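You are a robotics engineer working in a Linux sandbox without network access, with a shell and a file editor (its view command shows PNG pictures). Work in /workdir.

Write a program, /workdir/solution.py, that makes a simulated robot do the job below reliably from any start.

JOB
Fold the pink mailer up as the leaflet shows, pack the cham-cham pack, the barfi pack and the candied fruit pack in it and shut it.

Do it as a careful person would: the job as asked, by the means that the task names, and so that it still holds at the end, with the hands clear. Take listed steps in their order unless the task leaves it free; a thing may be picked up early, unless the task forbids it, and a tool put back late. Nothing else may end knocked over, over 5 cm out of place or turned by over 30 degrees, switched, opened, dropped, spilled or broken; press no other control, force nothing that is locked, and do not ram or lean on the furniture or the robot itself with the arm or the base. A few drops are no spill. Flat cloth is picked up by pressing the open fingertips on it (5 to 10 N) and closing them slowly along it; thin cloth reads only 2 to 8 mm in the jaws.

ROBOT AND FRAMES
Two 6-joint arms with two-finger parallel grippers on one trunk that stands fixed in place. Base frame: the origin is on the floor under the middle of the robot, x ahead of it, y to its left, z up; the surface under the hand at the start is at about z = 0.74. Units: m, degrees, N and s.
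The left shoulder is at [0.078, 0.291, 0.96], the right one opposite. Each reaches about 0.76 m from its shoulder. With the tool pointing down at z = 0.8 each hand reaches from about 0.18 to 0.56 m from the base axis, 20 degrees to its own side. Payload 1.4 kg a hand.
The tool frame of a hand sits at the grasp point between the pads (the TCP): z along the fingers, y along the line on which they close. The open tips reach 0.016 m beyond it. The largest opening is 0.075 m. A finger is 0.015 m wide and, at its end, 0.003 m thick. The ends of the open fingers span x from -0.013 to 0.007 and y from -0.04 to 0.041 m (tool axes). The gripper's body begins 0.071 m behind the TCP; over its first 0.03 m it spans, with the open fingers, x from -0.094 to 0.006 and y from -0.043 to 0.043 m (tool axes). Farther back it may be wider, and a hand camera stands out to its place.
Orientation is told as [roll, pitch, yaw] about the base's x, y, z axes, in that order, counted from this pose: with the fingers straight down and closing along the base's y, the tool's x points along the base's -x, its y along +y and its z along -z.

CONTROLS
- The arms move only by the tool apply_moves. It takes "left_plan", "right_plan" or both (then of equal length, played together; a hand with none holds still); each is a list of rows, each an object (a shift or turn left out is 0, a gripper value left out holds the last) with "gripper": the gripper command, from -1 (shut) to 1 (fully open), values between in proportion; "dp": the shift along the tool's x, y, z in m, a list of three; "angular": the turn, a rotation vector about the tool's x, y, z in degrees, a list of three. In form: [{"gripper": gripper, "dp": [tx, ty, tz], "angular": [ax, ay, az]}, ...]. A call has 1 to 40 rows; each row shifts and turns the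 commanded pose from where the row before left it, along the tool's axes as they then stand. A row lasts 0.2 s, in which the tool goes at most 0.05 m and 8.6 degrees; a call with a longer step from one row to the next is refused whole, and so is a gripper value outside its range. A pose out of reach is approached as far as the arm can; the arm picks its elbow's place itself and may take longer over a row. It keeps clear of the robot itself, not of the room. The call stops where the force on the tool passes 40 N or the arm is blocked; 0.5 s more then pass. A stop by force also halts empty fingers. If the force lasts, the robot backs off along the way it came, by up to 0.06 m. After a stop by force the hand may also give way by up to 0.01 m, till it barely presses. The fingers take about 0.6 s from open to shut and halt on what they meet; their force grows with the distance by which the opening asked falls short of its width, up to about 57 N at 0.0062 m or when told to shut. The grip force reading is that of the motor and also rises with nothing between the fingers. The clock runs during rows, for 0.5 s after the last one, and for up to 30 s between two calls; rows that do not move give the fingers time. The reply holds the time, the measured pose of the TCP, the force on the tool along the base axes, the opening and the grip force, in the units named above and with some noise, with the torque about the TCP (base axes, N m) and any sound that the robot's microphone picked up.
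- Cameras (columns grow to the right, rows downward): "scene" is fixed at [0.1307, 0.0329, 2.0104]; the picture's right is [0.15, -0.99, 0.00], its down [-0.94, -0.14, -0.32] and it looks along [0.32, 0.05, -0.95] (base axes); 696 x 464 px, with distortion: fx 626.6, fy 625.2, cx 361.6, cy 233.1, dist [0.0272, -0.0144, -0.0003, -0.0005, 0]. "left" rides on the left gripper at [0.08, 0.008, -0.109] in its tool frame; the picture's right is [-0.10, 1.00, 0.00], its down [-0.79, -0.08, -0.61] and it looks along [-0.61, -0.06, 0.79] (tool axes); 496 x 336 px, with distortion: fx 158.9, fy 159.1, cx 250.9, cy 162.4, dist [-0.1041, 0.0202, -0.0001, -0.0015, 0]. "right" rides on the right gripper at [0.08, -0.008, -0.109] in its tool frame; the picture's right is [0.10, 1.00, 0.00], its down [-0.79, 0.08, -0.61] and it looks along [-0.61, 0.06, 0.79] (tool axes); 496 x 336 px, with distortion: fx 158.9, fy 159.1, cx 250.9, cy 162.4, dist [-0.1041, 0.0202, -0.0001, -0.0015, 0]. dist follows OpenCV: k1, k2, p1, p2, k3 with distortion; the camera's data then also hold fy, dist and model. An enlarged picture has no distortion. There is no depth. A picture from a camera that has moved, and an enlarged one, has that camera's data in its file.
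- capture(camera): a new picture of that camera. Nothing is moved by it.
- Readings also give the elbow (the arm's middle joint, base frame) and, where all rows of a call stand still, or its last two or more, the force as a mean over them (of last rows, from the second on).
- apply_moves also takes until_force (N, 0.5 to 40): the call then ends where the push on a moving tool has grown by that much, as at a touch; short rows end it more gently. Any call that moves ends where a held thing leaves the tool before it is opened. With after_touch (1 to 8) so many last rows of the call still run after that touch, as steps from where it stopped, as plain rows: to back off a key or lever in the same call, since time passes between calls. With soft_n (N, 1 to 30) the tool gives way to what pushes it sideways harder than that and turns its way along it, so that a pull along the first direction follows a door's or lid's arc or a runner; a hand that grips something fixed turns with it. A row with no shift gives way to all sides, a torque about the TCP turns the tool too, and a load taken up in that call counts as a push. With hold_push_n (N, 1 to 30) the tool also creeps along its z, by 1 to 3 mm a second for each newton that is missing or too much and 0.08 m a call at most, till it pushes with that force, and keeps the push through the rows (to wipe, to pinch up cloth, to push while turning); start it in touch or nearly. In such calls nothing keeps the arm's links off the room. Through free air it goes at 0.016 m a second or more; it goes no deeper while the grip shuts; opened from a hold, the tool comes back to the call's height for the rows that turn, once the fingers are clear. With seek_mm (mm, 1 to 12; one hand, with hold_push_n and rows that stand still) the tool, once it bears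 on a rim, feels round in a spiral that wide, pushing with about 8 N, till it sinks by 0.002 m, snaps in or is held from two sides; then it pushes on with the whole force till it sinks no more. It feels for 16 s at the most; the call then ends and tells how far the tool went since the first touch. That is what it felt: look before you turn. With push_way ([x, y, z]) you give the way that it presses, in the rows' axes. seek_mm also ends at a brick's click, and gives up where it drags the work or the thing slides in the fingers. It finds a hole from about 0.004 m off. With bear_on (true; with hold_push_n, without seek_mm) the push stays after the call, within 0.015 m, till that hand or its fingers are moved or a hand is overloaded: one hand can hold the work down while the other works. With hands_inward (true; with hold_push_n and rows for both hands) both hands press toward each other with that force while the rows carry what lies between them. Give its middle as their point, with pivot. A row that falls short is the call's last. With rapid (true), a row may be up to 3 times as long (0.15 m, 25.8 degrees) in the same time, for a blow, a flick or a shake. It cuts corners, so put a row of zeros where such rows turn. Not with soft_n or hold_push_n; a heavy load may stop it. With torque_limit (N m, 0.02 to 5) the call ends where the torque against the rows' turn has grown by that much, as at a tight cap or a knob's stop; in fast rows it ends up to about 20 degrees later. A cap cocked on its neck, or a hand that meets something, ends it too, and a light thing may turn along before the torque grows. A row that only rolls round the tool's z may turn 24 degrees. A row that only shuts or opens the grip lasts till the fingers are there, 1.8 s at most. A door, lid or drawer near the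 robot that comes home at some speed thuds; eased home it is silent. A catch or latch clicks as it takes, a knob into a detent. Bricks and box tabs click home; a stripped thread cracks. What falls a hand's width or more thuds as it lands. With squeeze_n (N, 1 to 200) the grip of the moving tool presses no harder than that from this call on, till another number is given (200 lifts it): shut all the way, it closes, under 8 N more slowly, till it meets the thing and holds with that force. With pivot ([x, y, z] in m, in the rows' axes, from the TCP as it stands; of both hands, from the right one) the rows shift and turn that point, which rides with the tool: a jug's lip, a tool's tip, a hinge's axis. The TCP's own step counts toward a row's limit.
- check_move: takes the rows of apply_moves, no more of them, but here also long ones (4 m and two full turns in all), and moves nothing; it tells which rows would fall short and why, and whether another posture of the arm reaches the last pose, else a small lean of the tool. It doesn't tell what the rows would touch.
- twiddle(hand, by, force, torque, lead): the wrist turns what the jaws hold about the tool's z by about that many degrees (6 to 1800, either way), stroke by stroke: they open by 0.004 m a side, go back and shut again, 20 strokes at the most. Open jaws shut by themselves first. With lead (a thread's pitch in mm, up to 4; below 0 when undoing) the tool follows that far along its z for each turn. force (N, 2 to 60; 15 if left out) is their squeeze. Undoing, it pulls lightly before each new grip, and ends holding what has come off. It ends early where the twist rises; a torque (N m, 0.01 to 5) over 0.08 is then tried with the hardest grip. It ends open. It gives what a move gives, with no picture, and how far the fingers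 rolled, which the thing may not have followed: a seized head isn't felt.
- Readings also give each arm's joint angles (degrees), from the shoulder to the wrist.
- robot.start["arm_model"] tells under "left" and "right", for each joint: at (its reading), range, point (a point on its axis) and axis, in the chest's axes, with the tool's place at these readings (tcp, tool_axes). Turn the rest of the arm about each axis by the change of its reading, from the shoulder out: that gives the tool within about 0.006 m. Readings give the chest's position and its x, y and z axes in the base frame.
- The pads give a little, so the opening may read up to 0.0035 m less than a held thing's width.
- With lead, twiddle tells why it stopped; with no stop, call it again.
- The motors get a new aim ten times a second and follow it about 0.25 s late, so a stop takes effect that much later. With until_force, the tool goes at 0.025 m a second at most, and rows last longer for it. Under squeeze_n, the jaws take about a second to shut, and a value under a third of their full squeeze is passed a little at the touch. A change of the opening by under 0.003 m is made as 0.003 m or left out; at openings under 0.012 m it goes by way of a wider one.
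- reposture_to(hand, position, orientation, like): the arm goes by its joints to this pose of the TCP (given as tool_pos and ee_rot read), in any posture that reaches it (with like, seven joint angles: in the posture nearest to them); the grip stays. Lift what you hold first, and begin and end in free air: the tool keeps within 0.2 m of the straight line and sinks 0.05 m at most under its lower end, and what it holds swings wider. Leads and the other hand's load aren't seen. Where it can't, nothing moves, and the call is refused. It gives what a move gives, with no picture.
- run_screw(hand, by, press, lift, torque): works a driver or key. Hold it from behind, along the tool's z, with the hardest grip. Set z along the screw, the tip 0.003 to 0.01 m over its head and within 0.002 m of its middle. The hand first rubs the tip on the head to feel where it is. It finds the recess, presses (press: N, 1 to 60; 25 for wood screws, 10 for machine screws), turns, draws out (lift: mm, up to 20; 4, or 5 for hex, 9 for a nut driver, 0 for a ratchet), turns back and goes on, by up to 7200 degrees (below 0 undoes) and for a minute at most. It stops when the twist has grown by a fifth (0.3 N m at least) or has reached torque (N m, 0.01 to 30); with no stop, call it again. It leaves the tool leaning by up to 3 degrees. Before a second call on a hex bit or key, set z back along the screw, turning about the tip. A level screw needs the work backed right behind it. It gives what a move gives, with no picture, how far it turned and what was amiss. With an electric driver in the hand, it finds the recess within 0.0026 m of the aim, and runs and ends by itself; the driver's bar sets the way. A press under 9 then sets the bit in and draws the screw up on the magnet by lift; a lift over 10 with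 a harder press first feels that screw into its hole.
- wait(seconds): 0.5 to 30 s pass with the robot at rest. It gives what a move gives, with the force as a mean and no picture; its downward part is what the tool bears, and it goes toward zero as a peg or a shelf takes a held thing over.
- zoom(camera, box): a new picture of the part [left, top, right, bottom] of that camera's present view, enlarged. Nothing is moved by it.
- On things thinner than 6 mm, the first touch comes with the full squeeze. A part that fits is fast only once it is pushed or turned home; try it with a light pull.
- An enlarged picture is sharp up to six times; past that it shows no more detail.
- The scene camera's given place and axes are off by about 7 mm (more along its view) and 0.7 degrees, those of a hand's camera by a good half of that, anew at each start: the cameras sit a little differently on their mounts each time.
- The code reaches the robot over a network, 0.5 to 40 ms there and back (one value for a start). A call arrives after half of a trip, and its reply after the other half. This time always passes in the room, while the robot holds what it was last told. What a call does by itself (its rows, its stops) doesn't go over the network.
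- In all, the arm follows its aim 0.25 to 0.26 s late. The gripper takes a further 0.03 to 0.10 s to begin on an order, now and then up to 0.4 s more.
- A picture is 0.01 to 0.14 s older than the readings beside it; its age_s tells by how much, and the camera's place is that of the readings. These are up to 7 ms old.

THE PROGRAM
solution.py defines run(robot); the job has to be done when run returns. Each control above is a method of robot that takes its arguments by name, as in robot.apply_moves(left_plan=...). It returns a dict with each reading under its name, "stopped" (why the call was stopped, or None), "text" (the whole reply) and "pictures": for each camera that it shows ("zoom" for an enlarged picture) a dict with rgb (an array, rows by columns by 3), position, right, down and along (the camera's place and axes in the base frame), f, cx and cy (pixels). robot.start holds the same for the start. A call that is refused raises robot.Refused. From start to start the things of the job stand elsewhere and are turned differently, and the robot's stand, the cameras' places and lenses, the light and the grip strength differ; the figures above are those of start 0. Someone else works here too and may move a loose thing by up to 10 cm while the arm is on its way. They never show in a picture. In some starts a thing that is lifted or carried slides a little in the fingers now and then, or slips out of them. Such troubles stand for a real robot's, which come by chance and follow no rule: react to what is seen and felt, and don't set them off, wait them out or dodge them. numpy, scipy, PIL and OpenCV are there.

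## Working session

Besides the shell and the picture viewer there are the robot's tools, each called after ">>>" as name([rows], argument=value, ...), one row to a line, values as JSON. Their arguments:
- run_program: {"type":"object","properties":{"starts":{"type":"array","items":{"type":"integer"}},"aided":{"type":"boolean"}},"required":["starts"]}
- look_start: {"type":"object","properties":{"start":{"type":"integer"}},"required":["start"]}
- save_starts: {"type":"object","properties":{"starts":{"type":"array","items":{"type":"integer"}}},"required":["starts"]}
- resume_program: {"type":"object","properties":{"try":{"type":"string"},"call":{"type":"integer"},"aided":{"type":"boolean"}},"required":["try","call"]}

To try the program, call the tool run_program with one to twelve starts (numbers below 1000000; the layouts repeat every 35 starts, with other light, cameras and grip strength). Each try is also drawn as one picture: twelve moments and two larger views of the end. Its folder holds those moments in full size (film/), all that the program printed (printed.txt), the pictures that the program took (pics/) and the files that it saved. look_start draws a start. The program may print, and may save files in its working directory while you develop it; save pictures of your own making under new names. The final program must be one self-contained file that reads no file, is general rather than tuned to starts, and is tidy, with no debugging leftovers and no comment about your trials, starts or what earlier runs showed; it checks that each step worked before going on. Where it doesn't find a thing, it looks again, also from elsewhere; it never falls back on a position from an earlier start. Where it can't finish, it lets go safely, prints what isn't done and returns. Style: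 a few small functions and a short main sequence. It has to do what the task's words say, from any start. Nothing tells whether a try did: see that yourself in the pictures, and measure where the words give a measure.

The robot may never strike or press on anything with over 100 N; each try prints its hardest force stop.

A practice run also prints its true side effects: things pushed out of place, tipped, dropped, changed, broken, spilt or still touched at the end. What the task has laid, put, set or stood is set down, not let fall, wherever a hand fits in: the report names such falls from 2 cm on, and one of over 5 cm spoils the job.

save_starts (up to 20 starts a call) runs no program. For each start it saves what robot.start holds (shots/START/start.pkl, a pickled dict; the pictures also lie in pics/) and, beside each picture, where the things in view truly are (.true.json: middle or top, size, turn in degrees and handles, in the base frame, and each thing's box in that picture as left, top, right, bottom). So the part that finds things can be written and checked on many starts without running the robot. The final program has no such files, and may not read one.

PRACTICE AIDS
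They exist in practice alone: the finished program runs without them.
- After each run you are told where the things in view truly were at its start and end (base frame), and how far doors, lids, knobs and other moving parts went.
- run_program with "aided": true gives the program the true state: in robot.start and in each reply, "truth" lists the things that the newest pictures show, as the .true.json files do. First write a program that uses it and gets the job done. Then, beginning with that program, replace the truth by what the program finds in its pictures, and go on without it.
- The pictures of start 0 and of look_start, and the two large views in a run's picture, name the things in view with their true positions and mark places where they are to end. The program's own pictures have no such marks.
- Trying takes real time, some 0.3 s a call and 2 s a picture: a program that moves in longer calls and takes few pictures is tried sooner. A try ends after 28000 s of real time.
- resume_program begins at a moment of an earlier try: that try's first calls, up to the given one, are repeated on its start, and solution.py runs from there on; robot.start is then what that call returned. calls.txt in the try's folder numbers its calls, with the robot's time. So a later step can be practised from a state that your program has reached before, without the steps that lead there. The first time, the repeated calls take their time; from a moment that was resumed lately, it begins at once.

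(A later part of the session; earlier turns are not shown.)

```bash
cd /workdir; ls; wc -l src/* dev/*.py tools/*
```

```text
__pycache__
dev
pics
runs
shots
solution.py
src
start0
tools
view
  317 src/a_core.py
   98 src/b_model.py
  135 src/c_calib.py
   81 src/d_fold.py
   28 dev/e1.py
   22 dev/e10.py
   18 dev/e11.py
   21 dev/e12.py
   18 dev/e13.py
   10 dev/e14.py
   11 dev/e15.py
   26 dev/e16.py
    8 dev/e17.py
   29 dev/e18.py
   24 dev/e19.py
   20 dev/e2.py
   44 dev/e20.py
   24 dev/e21.py
   16 dev/e22.py
   37 dev/e23.py
   20 dev/e24.py
    5 dev/e25.py
   12 dev/e26.py
   20 dev/e27.py
   17 dev/e28.py
   13 dev/e29.py
   13 dev/e3.py
   22 dev/e30.py
   11 dev/e31.py
    7 dev/e32.py
   11 dev/e33.py
    7 dev/e34.py
    3 dev/e35.py
    9 dev/e4.py
   11 dev/e5.py
   20 dev/e6.py
   12 dev/e7.py
   17 dev/e8.py
   18 dev/e9.py
   83 dev/hooks.py
   21 dev/kin.py
   60 dev/lib0.py
   61 dev/lid.py
   26 dev/pack.py
   40 dev/side.py
   55 tools/a1.py
   34 tools/a2.py
    3 tools/build.sh
   15 tools/geo.py
   11 tools/hp.py
    5 tools/last.sh
   23 tools/maps.py
   11 tools/mm.py
   12 tools/mont.py
   54 tools/off.py
   11 tools/rect.py
   13 tools/summ.py
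 1773 total
```

```bash
cd /workdir; cat src/a_core.py src/b_model.py
```

```text
"""Fold the pink mailer, pack the three packs in it and shut it.

Lengths are in millimetres and angles in degrees. A pose is a 4 x 4 matrix. The mailer's own frame has its
origin under the middle of its floor, u along the long side, v toward the lid and z up.
"""
import re

import cv2
import numpy as np
from scipy.ndimage import map_coordinates
from scipy.optimize import least_squares
from scipy.spatial.transform import Rotation

TABLE = 740.0
CARD = 3.0
TIP = 16.0
JOINTS = [0, 1, 3, 4, 5, 6]
X, Y, Z = np.eye(3)


class Failed(Exception):
    """A step did not work out."""


# ---------------------------------------------------------------- poses

def rot(vector):
    return cv2.Rodrigues(np.radians(np.asarray(vector, float)))[0]


def rot_vector(matrix):
    return np.degrees(Rotation.from_matrix(matrix[:3, :3]).as_rotvec())


def pose(position=(0, 0, 0), rotation=np.eye(3)):
    result = np.eye(4)
    result[:3, :3], result[:3, 3] = rotation, position
    return result


def turn_about(point, vector):
    rotation = rot(vector)
    return pose(point - rotation @ point, rotation)


def nudge(six):
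    return pose(six[:3], rot(six[3:]))


def inverse(frame):
    return pose(-frame[:3, :3].T @ frame[:3, 3], frame[:3, :3].T)


def place(frame, points):
    return np.asarray(points, float) @ frame[:3, :3].T + frame[:3, 3]


def unit(vector):
    vector = np.asarray(vector, float)
    return vector / (np.linalg.norm(vector, axis=-1, keepdims=True) + 1e-12)


def blend(a, b, share):
    return pose(a[:3, 3] + share * (b[:3, 3] - a[:3, 3]),
                rot(share * rot_vector(b[:3, :3] @ a[:3, :3].T)) @ a[:3, :3])


def aim(position, fingers, camera):
    """Pose of the fingertips with the fingers along one direction and the camera's stick toward another."""
    z = unit(fingers)
    y = unit(np.cross(z, camera))
    return pose(position, np.column_stack([np.cross(y, z), y, z]))


def heading(angle):
    return np.array([np.cos(np.radians(angle)), np.sin(np.radians(angle)), 0])


def wrap(angle):
    return (angle + 180) % 360 - 180


def gap(a, b):
    return np.linalg.norm(a[:3, 3] - b[:3, 3]), np.linalg.norm(rot_vector(a[:3, :3] @ b[:3, :3].T))


# ---------------------------------------------------------------- arms

class Hand:
    """One arm: its kinematics, its calibration and what it was last told."""

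    def __init__(self, start, name):
        model = start["arm_model"][name]
        chest = np.array(start["chest position"])
        self.name, self.side = name, 1 if name == "left" else -1
        self.zero, self.range = np.array(model["at"])[JOINTS], np.array(model["range"])[JOINTS]
        self.range[2, 0] = 18
        self.points = 1000 * (np.array(model["point"])[JOINTS] + chest)
        self.axes = unit(np.array(model["axis"])[JOINTS])
        self.tool = pose(1000 * (model["tcp"] + chest), Rotation.from_matrix(np.array(model["tool_axes"]).T).as_matrix())
        self.offsets, self.base = np.zeros(6), np.eye(4)
        self.lead, self.load, self.doubt, self.opening = np.zeros(6), np.zeros(6), 0.5, 75.0
        self.read(start)
        self.goal, self.command = self.q.copy(), self.reading
        self.mount = inverse(self.tips()) @ camera_pose(start["pictures"][name])

    def read(self, reply):
        rotation = Rotation.from_euler("xyz", reply[self.name + "_ee_rot"], degrees=True).as_matrix()
        self.reading = pose(1000 * np.array(reply[self.name + "_tool_pos"]), rotation @ np.diag([-1, 1, -1]))
        self.q = self.solve(self.reading, np.array(reply[self.name + "_joint angles"])[JOINTS])[0]
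        self.width = 1000 * reply[self.name + "_gripper_width"]
        self.force = np.array(reply[self.name + "_ft_force"])

    def chain(self, q):
        """Tool pose, joint points and joint axes as the motors reckon them."""
        frame, points, axes = np.eye(4), [], []
        for point, axis, angle in zip(self.points, self.axes, q - self.zero):
            points.append(place(frame, point))
            axes.append(frame[:3, :3] @ axis)
            frame = frame @ turn_about(point, axis * angle)
        return frame @ self.tool, np.array(points), np.array(axes)

    def solve(self, target, q):
        """Joint angles for a tool pose, and by how much they miss it."""
        for _ in range(40):
            tool, points, axes = self.chain(q)
            error = np.r_[target[:3, 3] - tool[:3, 3], 2 * rot_vector(target[:3, :3] @ tool[:3, :3].T)]
            miss = np.linalg.norm(error)
            if miss < 0.03:
                break
            jacobian = np.vstack([np.radians(np.cross(axes, tool[:3, 3] - points)).T, 2 * axes.T])
            step = np.linalg.solve(jacobian.T @ jacobian + (0.005 + 0.02 * miss) * np.eye(6), jacobian.T @ error)
            q = np.clip(q + step, *self.range.T)
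        return q, miss

    def tips(self, q=None):
        """True pose of the point between the fingertips."""
        return self.base @ self.chain((self.q if q is None else q) + self.offsets)[0] @ pose(TIP * Z)

    def joints_for(self, tips, q):
        q, miss = self.solve(inverse(self.base) @ tips @ pose(-TIP * Z), q + self.offsets)
        return q - self.offsets, miss

    def friction(self, q):
        """How far each joint trails its aim."""
        points = self.chain(q)[1]
        reach = np.linalg.norm((points[4] - points[0])[:2])
        return np.array([0.31, 0.25 + reach / 700, 0.42, 0.2, 0.48, 0.43])

    def give(self, q, load):
        """How far each joint gives way when the fingertips exert a force (N) and a torque (N m)."""
        tool, points, axes = self.chain(q)
        levers = np.cross(axes, place(tool, TIP * Z) - points) / 1000
        return np.degrees((levers @ load[:3] + axes @ load[3:]) / STIFFNESS)

    def commands(self, path):
        """Tool poses to command so that the soft joints follow a path of fingertip poses, loads and openings."""
        result, q, lead = [], self.goal, self.lead
        for target, load, opening in path:
            new, miss = self.joints_for(target, q)
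            if miss > 6:
                raise Failed(f"the {self.name} hand cannot reach {target[:3, 3].round()}")
            lead, q = np.clip(lead + (new - q) / 0.12, -1, 1), new
            aimed = np.clip(q + lead * self.friction(q) - SAG + self.give(q, load), *self.range.T)
            result.append((self.chain(aimed)[0], q, lead, load, opening))
        return result

    def resync(self):
        """After a move through free air, correct the record of the commanded pose by where the arm came to rest."""
        implied = self.chain(self.q + self.lead * self.friction(self.q) - SAG)[0]
        self.command = blend(self.command, implied, self.doubt)
        self.doubt = max(0.15, self.doubt / (1 + self.doubt))


SAG = np.array([0, 0.05, 0.3, 0.1, 0, 0])
STIFFNESS = np.array([80, 80, 80, 10, 10, 10])


def camera_pose(picture):
    axes = np.column_stack([picture["right"], picture["down"], picture["along"]])
    return pose(1000 * np.array(picture["position"]), Rotation.from_matrix(axes).as_matrix())


def row_between(a, b):
    step = inverse(a) @ b
    return {"dp": (step[:3, 3] / 1000).tolist(), "angular": rot_vector(step).tolist()}


class Rig:
    """The robot with both hands and its cameras."""

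    def __init__(self, robot):
        self.robot = robot
        self.left, self.right = self.hands = Hand(robot.start, "left"), Hand(robot.start, "right")
        self.scene = camera_pose(robot.start["pictures"]["scene"])
        self.lenses = {name: {k: v for k, v in p.items() if k != "rgb"} for name, p in robot.start["pictures"].items()}
        self.reply = None

    def move(self, plans, step=25.0, grip=None, rest=0, free=False, **options):
        """Lead hands through stations, at so many mm a row; plans maps a hand to a station or to a list of them.

        A station is a fingertip pose, or a tuple of such a pose, the load that the hand is to exert there and
        perhaps its opening.
        """
        def station(hand, target, load=(), opening=None):
            return target, np.r_[load, np.zeros(6)][:6], hand.opening if opening is None else opening

        for hand, opening in (grip or {}).items():
            hand.opening = opening
        plans = {h: [station(h, h.tips(h.goal), h.load)] + [station(h, *(s if isinstance(s, tuple) else [s]))
                                                            for s in (p if isinstance(p, list) else [p])]
                 for h, p in plans.items()}
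        length = max(map(len, plans.values()))
        plans = {h: p + p[-1:] * (length - len(p)) for h, p in plans.items()}
        paths = {h: [] for h in plans}
        for i in range(1, length):
            gaps = np.array([[*gap(p[i - 1][0], p[i][0]), np.linalg.norm(p[i][1] - p[i - 1][1])] for p in plans.values()])
            count = max(1, int(np.ceil((gaps / [step, min(7, step), 2.5]).max() - 0.01)))
            for hand, p in plans.items():
                (a, *from_a), (b, *to_b) = p[i - 1:i + 1]
                paths[hand] += [(blend(a, b, t), *(x + t * (y - x) for x, y in zip(from_a, to_b)))
                                for t in np.arange(1, count + 1) / count]
        done = self.play(self.in_short_rows({h: h.commands(p + p[-1:] * rest) for h, p in paths.items()}), **options)
        if done and free:
            for hand in plans:
                hand.resync()
        return done

    @staticmethod
    def in_short_rows(commands):
        rows = {hand: [] for hand in commands}
        last = {hand: hand.command for hand in commands}
        for steps in zip(*commands.values()):
            gaps = np.array([gap(last[hand], s[0]) for hand, s in zip(commands, steps)]).max(0)
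            count = int(max(gaps[0] / 48, gaps[1] / 8.3)) + 1
            for hand, (target, *state) in zip(commands, steps):
                rows[hand] += [(blend(last[hand], target, (k + 1) / count), *state) for k in range(count)]
                last[hand] = target
        return rows

    def play(self, rows, **options):
        """Send the rows; returns False if the robot ended them early."""
        for first in range(0, len(next(iter(rows.values()))), 40):
            parts = {hand: steps[first:first + 40] for hand, steps in rows.items()}
            plans = {hand.name + "_plan": [dict(row_between(before, s[0]), gripper=s[-1] / 37.5 - 1)
                                           for before, s in zip([hand.command] + [s[0] for s in part], part)]
                     for hand, part in parts.items()}
            self.reply = self.robot.apply_moves(**plans, **options)
            short = re.search(r"(\w+) hand out of reach.*?row (\d+).*?short by ([\d.]+) m and ([\d.]+) deg", self.reply["text"])
            for hand, part in parts.items():
                part = part[:int(short[2])] if short else part
                before = part[-2][0] if len(part) > 1 else hand.command
                hand.command, hand.goal, hand.lead, hand.load, hand.opening = part[-1]
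                if short and short[1] == hand.name:
                    missing = np.array([1000 * float(short[3]), float(short[4])]) / np.maximum(gap(before, hand.command), 1)
                    hand.command, hand.doubt = blend(hand.command, before, min(1, missing.max())), 1.0
            for hand in self.hands:
                hand.read(self.reply)
                if self.reply["stopped"]:
                    hand.command, hand.goal, hand.doubt = hand.reading, hand.q, 1.0
                    hand.lead, hand.load = np.zeros((2, 6))
            if short or self.reply["stopped"]:
                return False
        return True

    def view(self, hand=None, centre=None, radius=None):
        """A new picture of a hand's camera or of the scene camera, enlarged about a point if one is given."""
        name = hand.name if hand else "scene"
        frame = hand.tips() @ hand.mount if hand else self.scene
        if centre is None:
            return View(self.robot.capture(camera=name)["pictures"][name], frame, hand)
        lens = self.lenses[name]
        size = np.array([696, 464] if hand is None else [496, 336])
        half = np.minimum(size / size[1] * radius * lens["f"] / np.linalg.norm(centre - frame[:3, 3]), size / 2)
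        middle = np.clip(project(lens, frame, [centre])[0], half, size - half)
        box = [int(b) for b in np.r_[middle - half, middle + half]]
        return View(self.robot.zoom(camera=name, box=box)["pictures"]["zoom"], frame, hand)


# ---------------------------------------------------------------- pictures

def project(lens, frame, points):
    local = place(inverse(frame), points)
    x, y = (local[..., i] / np.maximum(local[..., 2], 1) for i in (0, 1))
    if "dist" in lens:
        k1, k2, p1, p2 = lens["dist"][:4]
        r = np.minimum(x * x + y * y, 9)
        f = 1 + k1 * r + k2 * r * r
        x, y = x * f + 2 * p1 * x * y + p2 * (r + 2 * x * x), y * f + p1 * (r + 2 * y * y) + 2 * p2 * x * y
    return np.stack([lens["cx"] + lens["f"] * x, lens["cy"] + lens.get("fy", lens["f"]) * y], -1)


class View:
    """A picture with the pose of its camera."""

    def __init__(self, picture, frame, hand=None):
        self.lens = {k: v for k, v in picture.items() if k != "rgb"}
        self.frame, self.hand = frame, hand
        self.q = None if hand is None else hand.q.copy()
        self.rgb = np.asarray(picture["rgb"])[..., :3]

    def project(self, points, frame=None):
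        return project(self.lens, self.frame if frame is None else frame, points)

    def sample(self, pixels, blur=0.6):
        """Colours at pixels; NaN outside the picture."""
        image = cv2.GaussianBlur(self.rgb.astype(np.float32), (0, 0), blur)
        where = [pixels[..., 1], pixels[..., 0]]
        return np.stack([map_coordinates(image[..., i], where, order=1, cval=np.nan) for i in range(3)], -1)


def magenta(colours):
    return (colours[..., 0] + colours[..., 2]) / 2 - colours[..., 1]


def pinkness(colours):
    return magenta(colours) / (colours.mean(-1) + 25)


# ---------------------------------------------------------------- the mailer

def panels():
    """Name -> (parent, a point of the crease, its axis, outline) in the flat blank, parents first."""
    def both(half):
        return half + [(-u, v) for u, v in half[::-1]]

    ear = [(85, 55), (130, 55), (133.5, 59), (133.5, 92.3), (109, 106.7), (85, 107.4)]
    result = {
        "floor": (None, (0, 0), X, both([(88.3, -51.5), (88.3, 51.5)])),
        "front": ("floor", (0, -51.5), -X, both([(4, -99.6), (8.8, -103.5), (10.5, -109.3), (86, -109.3), (86, -51.5)])),
        "back": ("floor", (0, 51.5), X, both([(86, 51.5), (86, 110)])),
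        "lid": ("back", (0, 109.5), X, both([(78, 110), (78, 209.5)])),
        "flap": ("lid", (0, 209), X, both([(73, 209.5), (73, 242), (70.3, 252), (63, 259.6), (53, 262.3)])),
    }
    for s in (1, -1):
        def side(outline):
            return [(s * u, v) for u, v in outline[::s]]

        result.update({
            ("front ear", s): ("front", (s * 85, 0), -s * Y, side([(u, -v) for u, v in ear[::-1]])),
            ("back ear", s): ("back", (s * 85, 0), -s * Y, side(ear)),
            ("wing", s): ("lid", (s * 76.7, 0), -s * Y, side(
                [(78, 112.7), (93, 118), (106.5, 130), (126.5, 155.7), (126.5, 186.3), (78, 203.3)])),
            ("outer", s): ("floor", (s * 88.3, 0), -s * Y, side([(88.3, -53), (147, -53), (147, 53), (88.3, 53)])),
            ("top", s): (("outer", s), (s * 146.4, 0), -s * Y, side([(147, -49.2), (153.2, -49), (153.2, 49), (147, 49.2)])),
            ("inner", s): (("top", s), (s * 153.2, 0), -s * Y, side([(153.2, -49), (210.6, -46.3), (210.6, 46.3), (153.2, 49)])),
        })
    return {name: (parent, np.array([*point, CARD / 2]), axis, np.array(outline, float))
            for name, (parent, point, axis, outline) in result.items()}


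PANELS = panels()


def inside(outline, points):
    """Which of the points lie in the polygon."""
    (ax, ay), (bx, by) = outline.T, np.roll(outline, -1, 0).T
    x, y = points[..., 0, None], points[..., 1, None]
    crossing = ((ay > y) != (by > y)) & (x < ax + (y - ay) * (bx - ax) / (by - ay + 1e-9))
    return crossing.sum(-1) % 2 == 1


def on_blank(points):
    return np.any([inside(outline, points) for *_, outline in PANELS.values()], 0)


def rim(outline, spacing):
    """Points along a polygon's sides, clear of the corners, with their outward normals."""
    points, normals = [], []
    for a, b in zip(outline, np.roll(outline, -1, 0)):
        length = np.linalg.norm(b - a)
        if length > 6:
            along = (b - a) / length
            for t in np.linspace(2.5, length - 2.5, int(length / spacing) + 1):
                points.append([*(a + t * along), 0])
                normals.append([along[1], -along[0], 0])
    return np.array(points), np.array(normals)


def blank_rim():
    points, normals = (np.vstack(part) for part in zip(*(rim(p[3], 5) for p in PANELS.values())))
    free = ~on_blank(points + 4 * normals) & ~on_blank(points + 1.5 * normals)
    return points[free] + CARD * Z, normals[free]


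BLANK_RIM = blank_rim()


def on_table(x, y, angle):
    return pose([x, y, TABLE], rot(angle * Z))


def angle_of(frame):
    return np.degrees(np.arctan2(frame[1, 0], frame[0, 0]))


class Box:
    """Where the mailer stands and how far each crease is folded."""

    def __init__(self, frame, angles=None):
        self.frame, self.angles = frame, dict.fromkeys(PANELS, 0.0) | (angles or {})

    def bent(self, angles):
        return Box(self.frame, self.angles | angles)

    def panel(self, name):
        """Pose that takes a panel from its place in the flat blank to where it is now."""
        parent, point, axis, _ = PANELS[name]
        return self.frame if parent is None else self.panel(parent) @ turn_about(point, axis * self.angles[name])

    def at(self, point, name="floor"):
        return place(self.panel(name), point)

    def way(self, vector, name="floor"):
        return self.panel(name)[:3, :3] @ np.asarray(vector, float)
```

```bash
cd /workdir; cat src/d_fold.py dev/lid.py dev/e35.py dev/hooks.py
```

```text
# ---------------------------------------------------------------- folding

def lean(frame, point, s, out, back, camera=-Y):
    """Fingertip pose at a point of the mailer, the wrist leaning out to side s and back toward the robot."""
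    return frame @ aim(point, [-s * np.tan(np.radians(out)), np.tan(np.radians(back)), -1], camera)


def raised(target, height):
    return pose(height * Z) @ target


def lowest(target):
    """The same pose, shifted so that the lowest corner of the shut fingertips takes the place of their middle."""
    return target @ pose(np.sign(target[2, :3]) * [6, 2.5, 0])


def press(rig, hand, target, force):
    rig.move({hand: raised(target, 30)}, grip={hand: 0}, rest=1, free=True)
    rig.move({hand: [target, (target, -force * Z)]}, step=8)


def let_go(rig, hand, height=30):
    rig.move({hand: [hand.tips(hand.goal), raised(hand.tips(hand.goal), height)]}, step=12)


def pry(rig, hand, edge, outward, camera, back=0, press_n=19, roll=24, squeeze=12, shove=4):
    """Lift a flat panel by its cut edge: one fingertip stands on the card, the other pad grips the edge."""
    axis = np.cross(outward, Z)
    along = axis * np.sign(axis @ camera)
    foot = edge - 67 * outward + (TABLE + CARD - edge[2]) * Z
    stance = turn_about(foot, -3.5 * axis) @ aim(foot + 37.5 * outward, -Z - np.tan(np.radians(back)) * along, camera)
    stance = raised(stance, 6 * np.sin(np.radians(abs(back))))

    def standing(target, toe, shove=0):
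        force = -press_n * Z
        torque = np.cross(foot - target[:3, 3], force) + np.cross(target[:3, 3] - foot, -toe * Z)
        return target, np.r_[force - toe * Z - shove * outward, torque / 1000]

    rig.move({hand: raised(stance, 25)}, grip={hand: 75}, rest=1, free=True)
    rig.move({hand: [stance, standing(stance, 4)]}, step=8)
    stance = pose(-4 * outward) @ stance
    rig.move({hand: standing(stance, 4)}, grip={hand: 0}, rest=4, squeeze_n=squeeze); st(rig, 'squeezed', None, [hand])
    rolled = [pose(-a * a / 300 * outward) @ turn_about(foot, a * axis) @ stance for a in np.linspace(3, roll, 7)]
    rig.move({hand: [standing(stance, 4, shove)] + [standing(target, -3, shove) for target in rolled]}, step=5); st(rig, 'rolled', None, [hand])
    rig.move({hand: [rolled[-1], raised(rolled[-1], 4)]}, grip={hand: 75}, squeeze_n=200)
    rig.move({hand: raised(turn_about(foot, -roll * axis) @ rolled[-1], 60)}); st(rig, 'off', None, [hand])


def by_pad(target, behind, opening):
    """The same pose, shifted so that the pad on the side `behind` takes the place of the fingertips' middle."""
    return target @ pose([6 * np.sign(target[2, 0]) * min(1, 6 * abs(target[2, 0])), -np.sign(target[:3, 1] @ behind) * opening / 2, 0])


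def swing(box, name, spot, stance, angles, push=0.0, seat=0.0):
    """Stations for a fingertip behind a spot of a panel as that turns about its crease."""
    _, crease, axis, _ = PANELS[name]
    path = []
    for angle in angles:
        bent = box.bent({name: angle})
        point = place(inverse(box.frame), bent.at([*spot, 0], name))
        force = push * Z - seat * np.clip((60 - angle) / 30, 0, 1) * np.cross(Z, axis)
        path.append((stance(np.maximum(point, [-999, -999, 1.5]), angle), bent.way(force, name)))
    return path


def drag(rig, frame, goal, spots, force=5):
    """Slide the flat blank toward a goal under two fingertips."""
    def on(blank, hand):
        return lowest(lean(pose(place(blank, [*spots[hand], CARD]), rot(-90 * Z)), (0, 0, 0), -hand.side, 12, 8))

    rig.move({hand: raised(on(frame, hand), 25) for hand in spots}, grip=dict.fromkeys(spots, 0), step=35, rest=1, free=True)
    rig.move({hand: [on(frame, hand), (on(frame, hand), -force * Z)] for hand in spots}, step=10)
    steps = [blend(frame, goal, share) for share in np.linspace(0, 1, 9)]
    paths = {}
    for hand in spots:
        ways = [unit(on(b, hand)[:3, 3] - on(a, hand)[:3, 3]) for a, b in zip(steps, steps[1:])]
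        paths[hand] = [(on(blank, hand), force * (0.55 * way - Z)) for blank, way in zip(steps[1:], ways)]
    rig.move(paths, step=8, rest=1)
    rig.move({hand: [on(goal, hand), raised(on(goal, hand), 30)] for hand in spots}, step=15, free=True)
def touching(target, way):
    """The same pose, shifted so that the corner of the shut fingertips farthest along a way takes their middle's place."""
    return target @ pose(-np.clip(5 * way @ target[:3, :3], -1, 1) * [6, 2.5, 0])
def behind(box, name, spot, fingers, camera, force=(0, 0, 0)):
    """Station of a fingertip on a panel's outer face"""
    return touching(aim(box.at([*spot, 0], name), box.way(fingers), box.way(camera)), box.way(Z, name)), box.way(force, name)
def wing_grip(box, s, a, up=0):
    return box.bent({('wing',s):a}).panel(('wing',s))@aim([s*108,167,1.5],[-s,-0.8,0],-Y)@pose(-up*Z)
def pinch(box, s, u, front, opening):
    return box.frame@aim([s*u,front+opening/2,116],[-s,0,-0.8],-Z),(),opening
def flap_grip(box, s, lid, flap, up=0):
    return box.bent({'lid':lid,'flap':flap}).panel('flap')@aim([s*47,236,1.5],[-s*np.tan(np.radians(55)),-1,0],s*X)@pose(-up*Z)
def flap_finger(box, s, lid, flap, push=0, d=32, off=0):
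    b=box.bent({'lid':lid,'flap':flap})
    T,_=behind(b,'flap',(s*22,209+d),[-s*1.1,np.interp(lid+flap,[60,170],[0.1,1.0]),-1],s*X)
    return pose(b.way(-off*Z,'flap'))@T,b.way(-push*Y,'lid')
def lid_finger(box, s, lid, a, push=0, off=0):
    b=box.bent({'lid':lid})
    T,f=behind(b,'lid',(s*22,109.5+a),[-s*0.8,np.interp(lid,[25,60],[-0.2,0]),-1],s*X,push*Z)
    return pose(b.way(-off*Z,'lid'))@T,f
def fold_wings(rig,G):
    b=tbox(rig); g=Box(G,b.angles|{'lid':0})
    both=lambda f: {h:f(-h.side) for h in rig.hands}; grip=lambda w: dict.fromkeys(rig.hands,w)
    rig.move(both(lambda s:wing_grip(b,s,0,50)),grip=grip(40),rest=1,free=True)
    rig.move(both(lambda s:wing_grip(b,s,0)),step=12); rig.move(both(lambda s:wing_grip(b,s,0)),grip=grip(0),rest=3); st(rig,'gripped',b.frame)
    rig.move(both(lambda s:[wing_grip(Box(blend(b.frame,G,a/80),b.angles|{'lid':0}),s,a) for a in range(10,81,10)]),step=10,rest=2); st(rig,'80',G)
    for t in (1,-1):
        rig.move(both(lambda s:[wing_grip(g,s,90+s*t*a) for a in((0,14,28) if t>0 else(-14,0,14,28))]),step=12,rest=1); st(rig,'118',G)
        rig.robot.wait(seconds=7)
    rig.move(both(lambda s:[wing_grip(g,s,a) for a in((65,70) if s>0 else(95,70))]),step=15); rig.move(both(lambda s:wing_grip(g,s,70)),grip=grip(24),rest=2)
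    rig.move(both(lambda s:[wing_grip(g,s,70,35),pose(g.way([s*35,0,0]))@wing_grip(g,s,60,35),pinch(g,s,120,20,38)]),rest=1,free=True); st(rig,'open',G)
    for part in ([(92,20,38),(76,20,38)],[(62,21,36),(50,24,32)]):
        rig.move(both(lambda s:[pinch(g,s,*p) for p in part]),step=6,rest=1); st(rig,f'{part[-1]}',G)
    rig.move(both(lambda s:[pinch(g,s,48,45,9)]),step=4,rest=2); st(rig,'pinched',G)
    rig.robot.wait(seconds=1)
    rig.move(both(lambda s:[pinch(g,s,50,24,32),pinch(g,s,76,20,38),pinch(g,s,120,20,38)]),step=10,free=True); st(rig,'off',G)
def precrease(rig,s):
    h=rig.right if s>0 else rig.left
    b=tbox(rig); F=b.frame
    rig.move({h:flap_grip(b,s,0,0,60)},grip={h:40},rest=1,free=True)
    rig.move({h:flap_grip(b,s,0,0)},step=12); rig.move({h:flap_grip(b,s,0,0)},grip={h:0},rest=3); st(rig,'flap gripped',F,[h])
    for part,push,hold in (([(0,0),(0,20),(0,40),(0,60),(0,72)],0,6),([(0,55),(0,40),(15,38),(27,34),(37,32)],1.5,0),([(18,40)],0,0)):
        rig.move({h:[(flap_grip(b,s,*p),-5*Z+b.bent({'lid':p[0]}).way(push*Z,'lid')) for p in part]},step=8,rest=2); st(rig,f'{part[-1]}',F,[h])
        if hold: rig.robot.wait(seconds=hold)
    rig.move({h:flap_grip(b,s,18,40)}); rig.move({h:flap_grip(b,s,18,40)},grip={h:25},rest=2)
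    rig.move({h:flap_grip(b,s,18,40,60)},free=True); st(rig,'let go',F,[h])
def shut(rig,s):
    h,o=(rig.right,rig.left) if s>0 else (rig.left,rig.right)
    b=tbox(rig); F=b.frame; l,f=b.angles['lid'],b.angles['flap']
    rig.move({h:[raised(h.tips(h.goal),35),flap_finger(b,s,l,f,off=30)[0]],o:[pose(b.way([-s*140,0,20]))@(O:=lid_finger(b,-s,30,45,off=40)[0]),O]},grip={h:0,o:0},rest=1,free=True)
    st(rig,'near',F)
    for part in ([(l,f,0),(25,55,2),(28,72,4)],[(30,90,4.5),(30,112,4.5)]):
        rig.move({h:[flap_finger(b,s,*p) for p in part]},step=6,rest=1); st(rig,f'{part[-1]}',F,[h])
    if gap(tbox(rig).frame,F)[0]>20: return
    rig.move({o:[lid_finger(b,-s,30,45),lid_finger(b,-s,30,45,2)]},step=8); st(rig,'A on',F)
    for part in ((38,46),(53,58),(63,68)):
        rig.move({h:[flap_finger(b,s,a,114,4.5) for a in part],o:[lid_finger(b,-s,a,45,3) for a in part]},step=5,rest=1); st(rig,f'{part[-1]}',F)
    rig.move({h:[flap_finger(b,s,69,108),flap_finger(b,s,69,100,off=25)],o:[lid_finger(b,-s,70,45,5),lid_finger(b,-s,78,45,7)]},step=8,rest=1); st(rig,'B off',F)
    rig.move({o:lid_finger(b,-s,90,45,14)},step=5,rest=2); st(rig,'pressed',F)
    rig.move({o:[lid_finger(b,-s,90,45),lid_finger(b,-s,90,45,off=50)]},step=10); st(rig,'off',F)
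    rig.move({k:ready(k) for k in rig.hands},free=True); rig.view(h); rig.view(o); st(rig,'end',F)
def exp(robot):
    rig,=load(robot,'051_start34/ck_creased.pkl'); L,R=rig.hands
    shut(rig,1)


# ---- dev hooks
import pickle, json, time, os, builtins, traceback
np.set_printoptions(precision=1, suppress=True, linewidth=200)
_log = open('log.txt', 'w') if 'NOLOG' not in globals() else None
def print(*a, **k):
    builtins.print(*[round(x, 2) if isinstance(x, float) else x for x in a], **k, file=_log, flush=True)
SHORT = {'front wall': 'F', 'back wall': 'B', 'lid': 'L', 'tuck flap': 'T'}
for _s in ('left', 'right'):
    for _n, _k in (('front ear', 'fe'), ('back ear', 'be'), ('lid wing', 'w'), ('outer wall', 'o'), ('wall top', 't'), ('inner wall', 'i')):
        SHORT[f'{_s} {_n}'] = _s[0] + _k
class Spy:
    """counts calls, keeps truth"""
    def __init__(s, robot, n=0):
        s._r = robot; s.start = robot.start; s.Refused = robot.Refused; s.n = n; s.truth = {}; s.fresh = {}; s.clock = 0; s.note(robot.start)
    def note(s, r):
        s.fresh = {t['name'].replace('pink mailer ', ''): t for t in r.get('truth') or []}; s.truth.update(s.fresh)
        s.clock = r.get('clock', s.clock)
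        if r.get('stopped'): print('  STOP', s.n, r['stopped'][:160])
        for line in r.get('text', '').split('\n'):
            if any(w in line.lower() for w in ('sound', 'click', 'thud', 'short', 'heard')): print('  TEXT', s.n, line[:200])
    def __getattr__(s, name):
        if name.startswith('_'): raise AttributeError(name)
        def f(**k):
            s.n += 1
            r = getattr(s._r, name)(**k); s.note(r); return r
        return f
def tr(rig):
    f = rig.robot.fresh; m = f.get('pink mailer')
    return (f"[{m['centre'][0]*1000:.0f} {m['centre'][1]*1000:.0f} {m['centre'][2]*1000:.0f} y{m['yaw']:.0f} t{m['tilt']}] " if m else '') + ' '.join(f"{SHORT[n]}{t['now']:.0f}" for n, t in sorted(f.items()) if n in SHORT and abs(t['now']) > 0.6)
def st(rig, tag='', box=None, hands=None):
    out = f'#{rig.robot.n} {tag} '
    for h in hands or rig.hands:
        p = h.tips()[:3, 3]; e = p - h.tips(h.goal)[:3, 3]
        if box is not None: p = place(inverse(box), p); e = e @ box[:3, :3]
        out += f'{h.name[0]}{p} e{e} r{gap(h.tips(), h.tips(h.goal))[1]:.1f} w{h.width:.0f} '
    print(out + tr(rig))
def save(rig, tag, *more):
    more = [('box', m.frame, m.angles) if isinstance(m, Box) else m for m in more]
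    r = rig.robot; rig.robot = None; rp = rig.reply; rig.reply = None
    pickle.dump((r.n, r.truth, [dict(h.__dict__) for h in rig.hands], {k: v for k, v in rig.__dict__.items() if k not in ('left', 'right', 'hands')}, more), open(f'ck_{tag}.pkl', 'wb'))
    rig.robot = r; rig.reply = rp
    print('CHECKPOINT', tag, 'call', r.n, 't', r.clock)
def load(robot, path):
    n, truth, hs, d, more = pickle.load(open('/workdir/runs/' + path, 'rb'))
    rig = Rig.__new__(Rig); rig.__dict__.update(d); rig.hands = (Hand.__new__(Hand), Hand.__new__(Hand))
    for h, v in zip(rig.hands, hs): h.load = np.zeros(6); h.opening = 37.5*(v.get('grip',0)+1); h.__dict__.update(v)
    rig.left, rig.right = rig.hands; rig.robot = Spy(robot, n); rig.robot.truth = truth
    return (rig, *[Box(m[1], m[2]) if isinstance(m, tuple) else m for m in more])
def run(robot):
    t0 = time.time()
    try: exp(robot)
    except Exception: print(traceback.format_exc())
    print('real', time.time() - t0, 'cpu', time.process_time())
def tilt(deg, az):
    return -Z*np.cos(np.radians(deg)) + heading(az)*np.sin(np.radians(deg))
def lower(p, fingers, cam, w):
    T = aim(p, fingers, cam)
    return T @ pose(np.sign(T[2, 1]) * w / 2 * Y)
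def true_frame(rig, B0=None):
    m = rig.robot.truth['pink mailer']
    return on_table(m['centre'][0]*1000, m['centre'][1]*1000, m['yaw'])
def refit(rig, B):
    seen = locate_camera(rig.view(None, place(B, [0, 60, 0]), 270), B)
    M = rig.scene @ inverse(seen) @ B
    ray = unit(M[:3, 3] - rig.scene[:3, 3])
    p = M[:3, 3] + ray * (TABLE - M[2, 3]) / ray[2]
    return on_table(p[0], p[1], angle_of(M))
NAMES = {'front wall': 'front', 'back wall': 'back', 'lid': 'lid', 'tuck flap': 'flap'}
for _s, _k in (('left', -1), ('right', 1)):
    for _n, _m in (('front ear', 'front ear'), ('back ear', 'back ear'), ('lid wing', 'wing'), ('outer wall', 'outer'), ('wall top', 'top'), ('inner wall', 'inner')):
        NAMES[f'{_s} {_n}'] = (_m, _k)
def tbox(rig, shift=(-6.5, 0.5)):
    """true box in the calibrated frame of start 34"""
    t, f = rig.robot.truth, rig.robot.fresh
    m = t['pink mailer']; yaw = [m['yaw']]
    for n, off in (('back wall', 0), ('front wall', 180), ('right outer wall', -90), ('left outer wall', 90)):
        if n in f and 'pink mailer' in f: yaw.append(m['yaw'] + wrap(np.degrees(np.arctan2(f[n]['axis'][1], f[n]['axis'][0])) - off - m['yaw']))
    return Box(on_table(m['centre'][0]*1000 + shift[0], m['centre'][1]*1000 + shift[1], np.mean(yaw)), {NAMES[n]: v['now'] for n, v in t.items() if n in NAMES})
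def tab(rig, tag, s, F=None):
    b=tbox(rig); p=place(inverse(b.frame),b.at([s*212.3,0,1.5],('inner',s))); h=rig.right if s>0 else rig.left
    print(f'#{rig.robot.n}',tag,[b.angles[n,s] for n in('outer','top','inner')],f'tab u{s*p[0]:.2f} z{p[2]:.2f} w{h.width:.1f}',place(inverse(b.frame),h.tips()[:3,3]))
```

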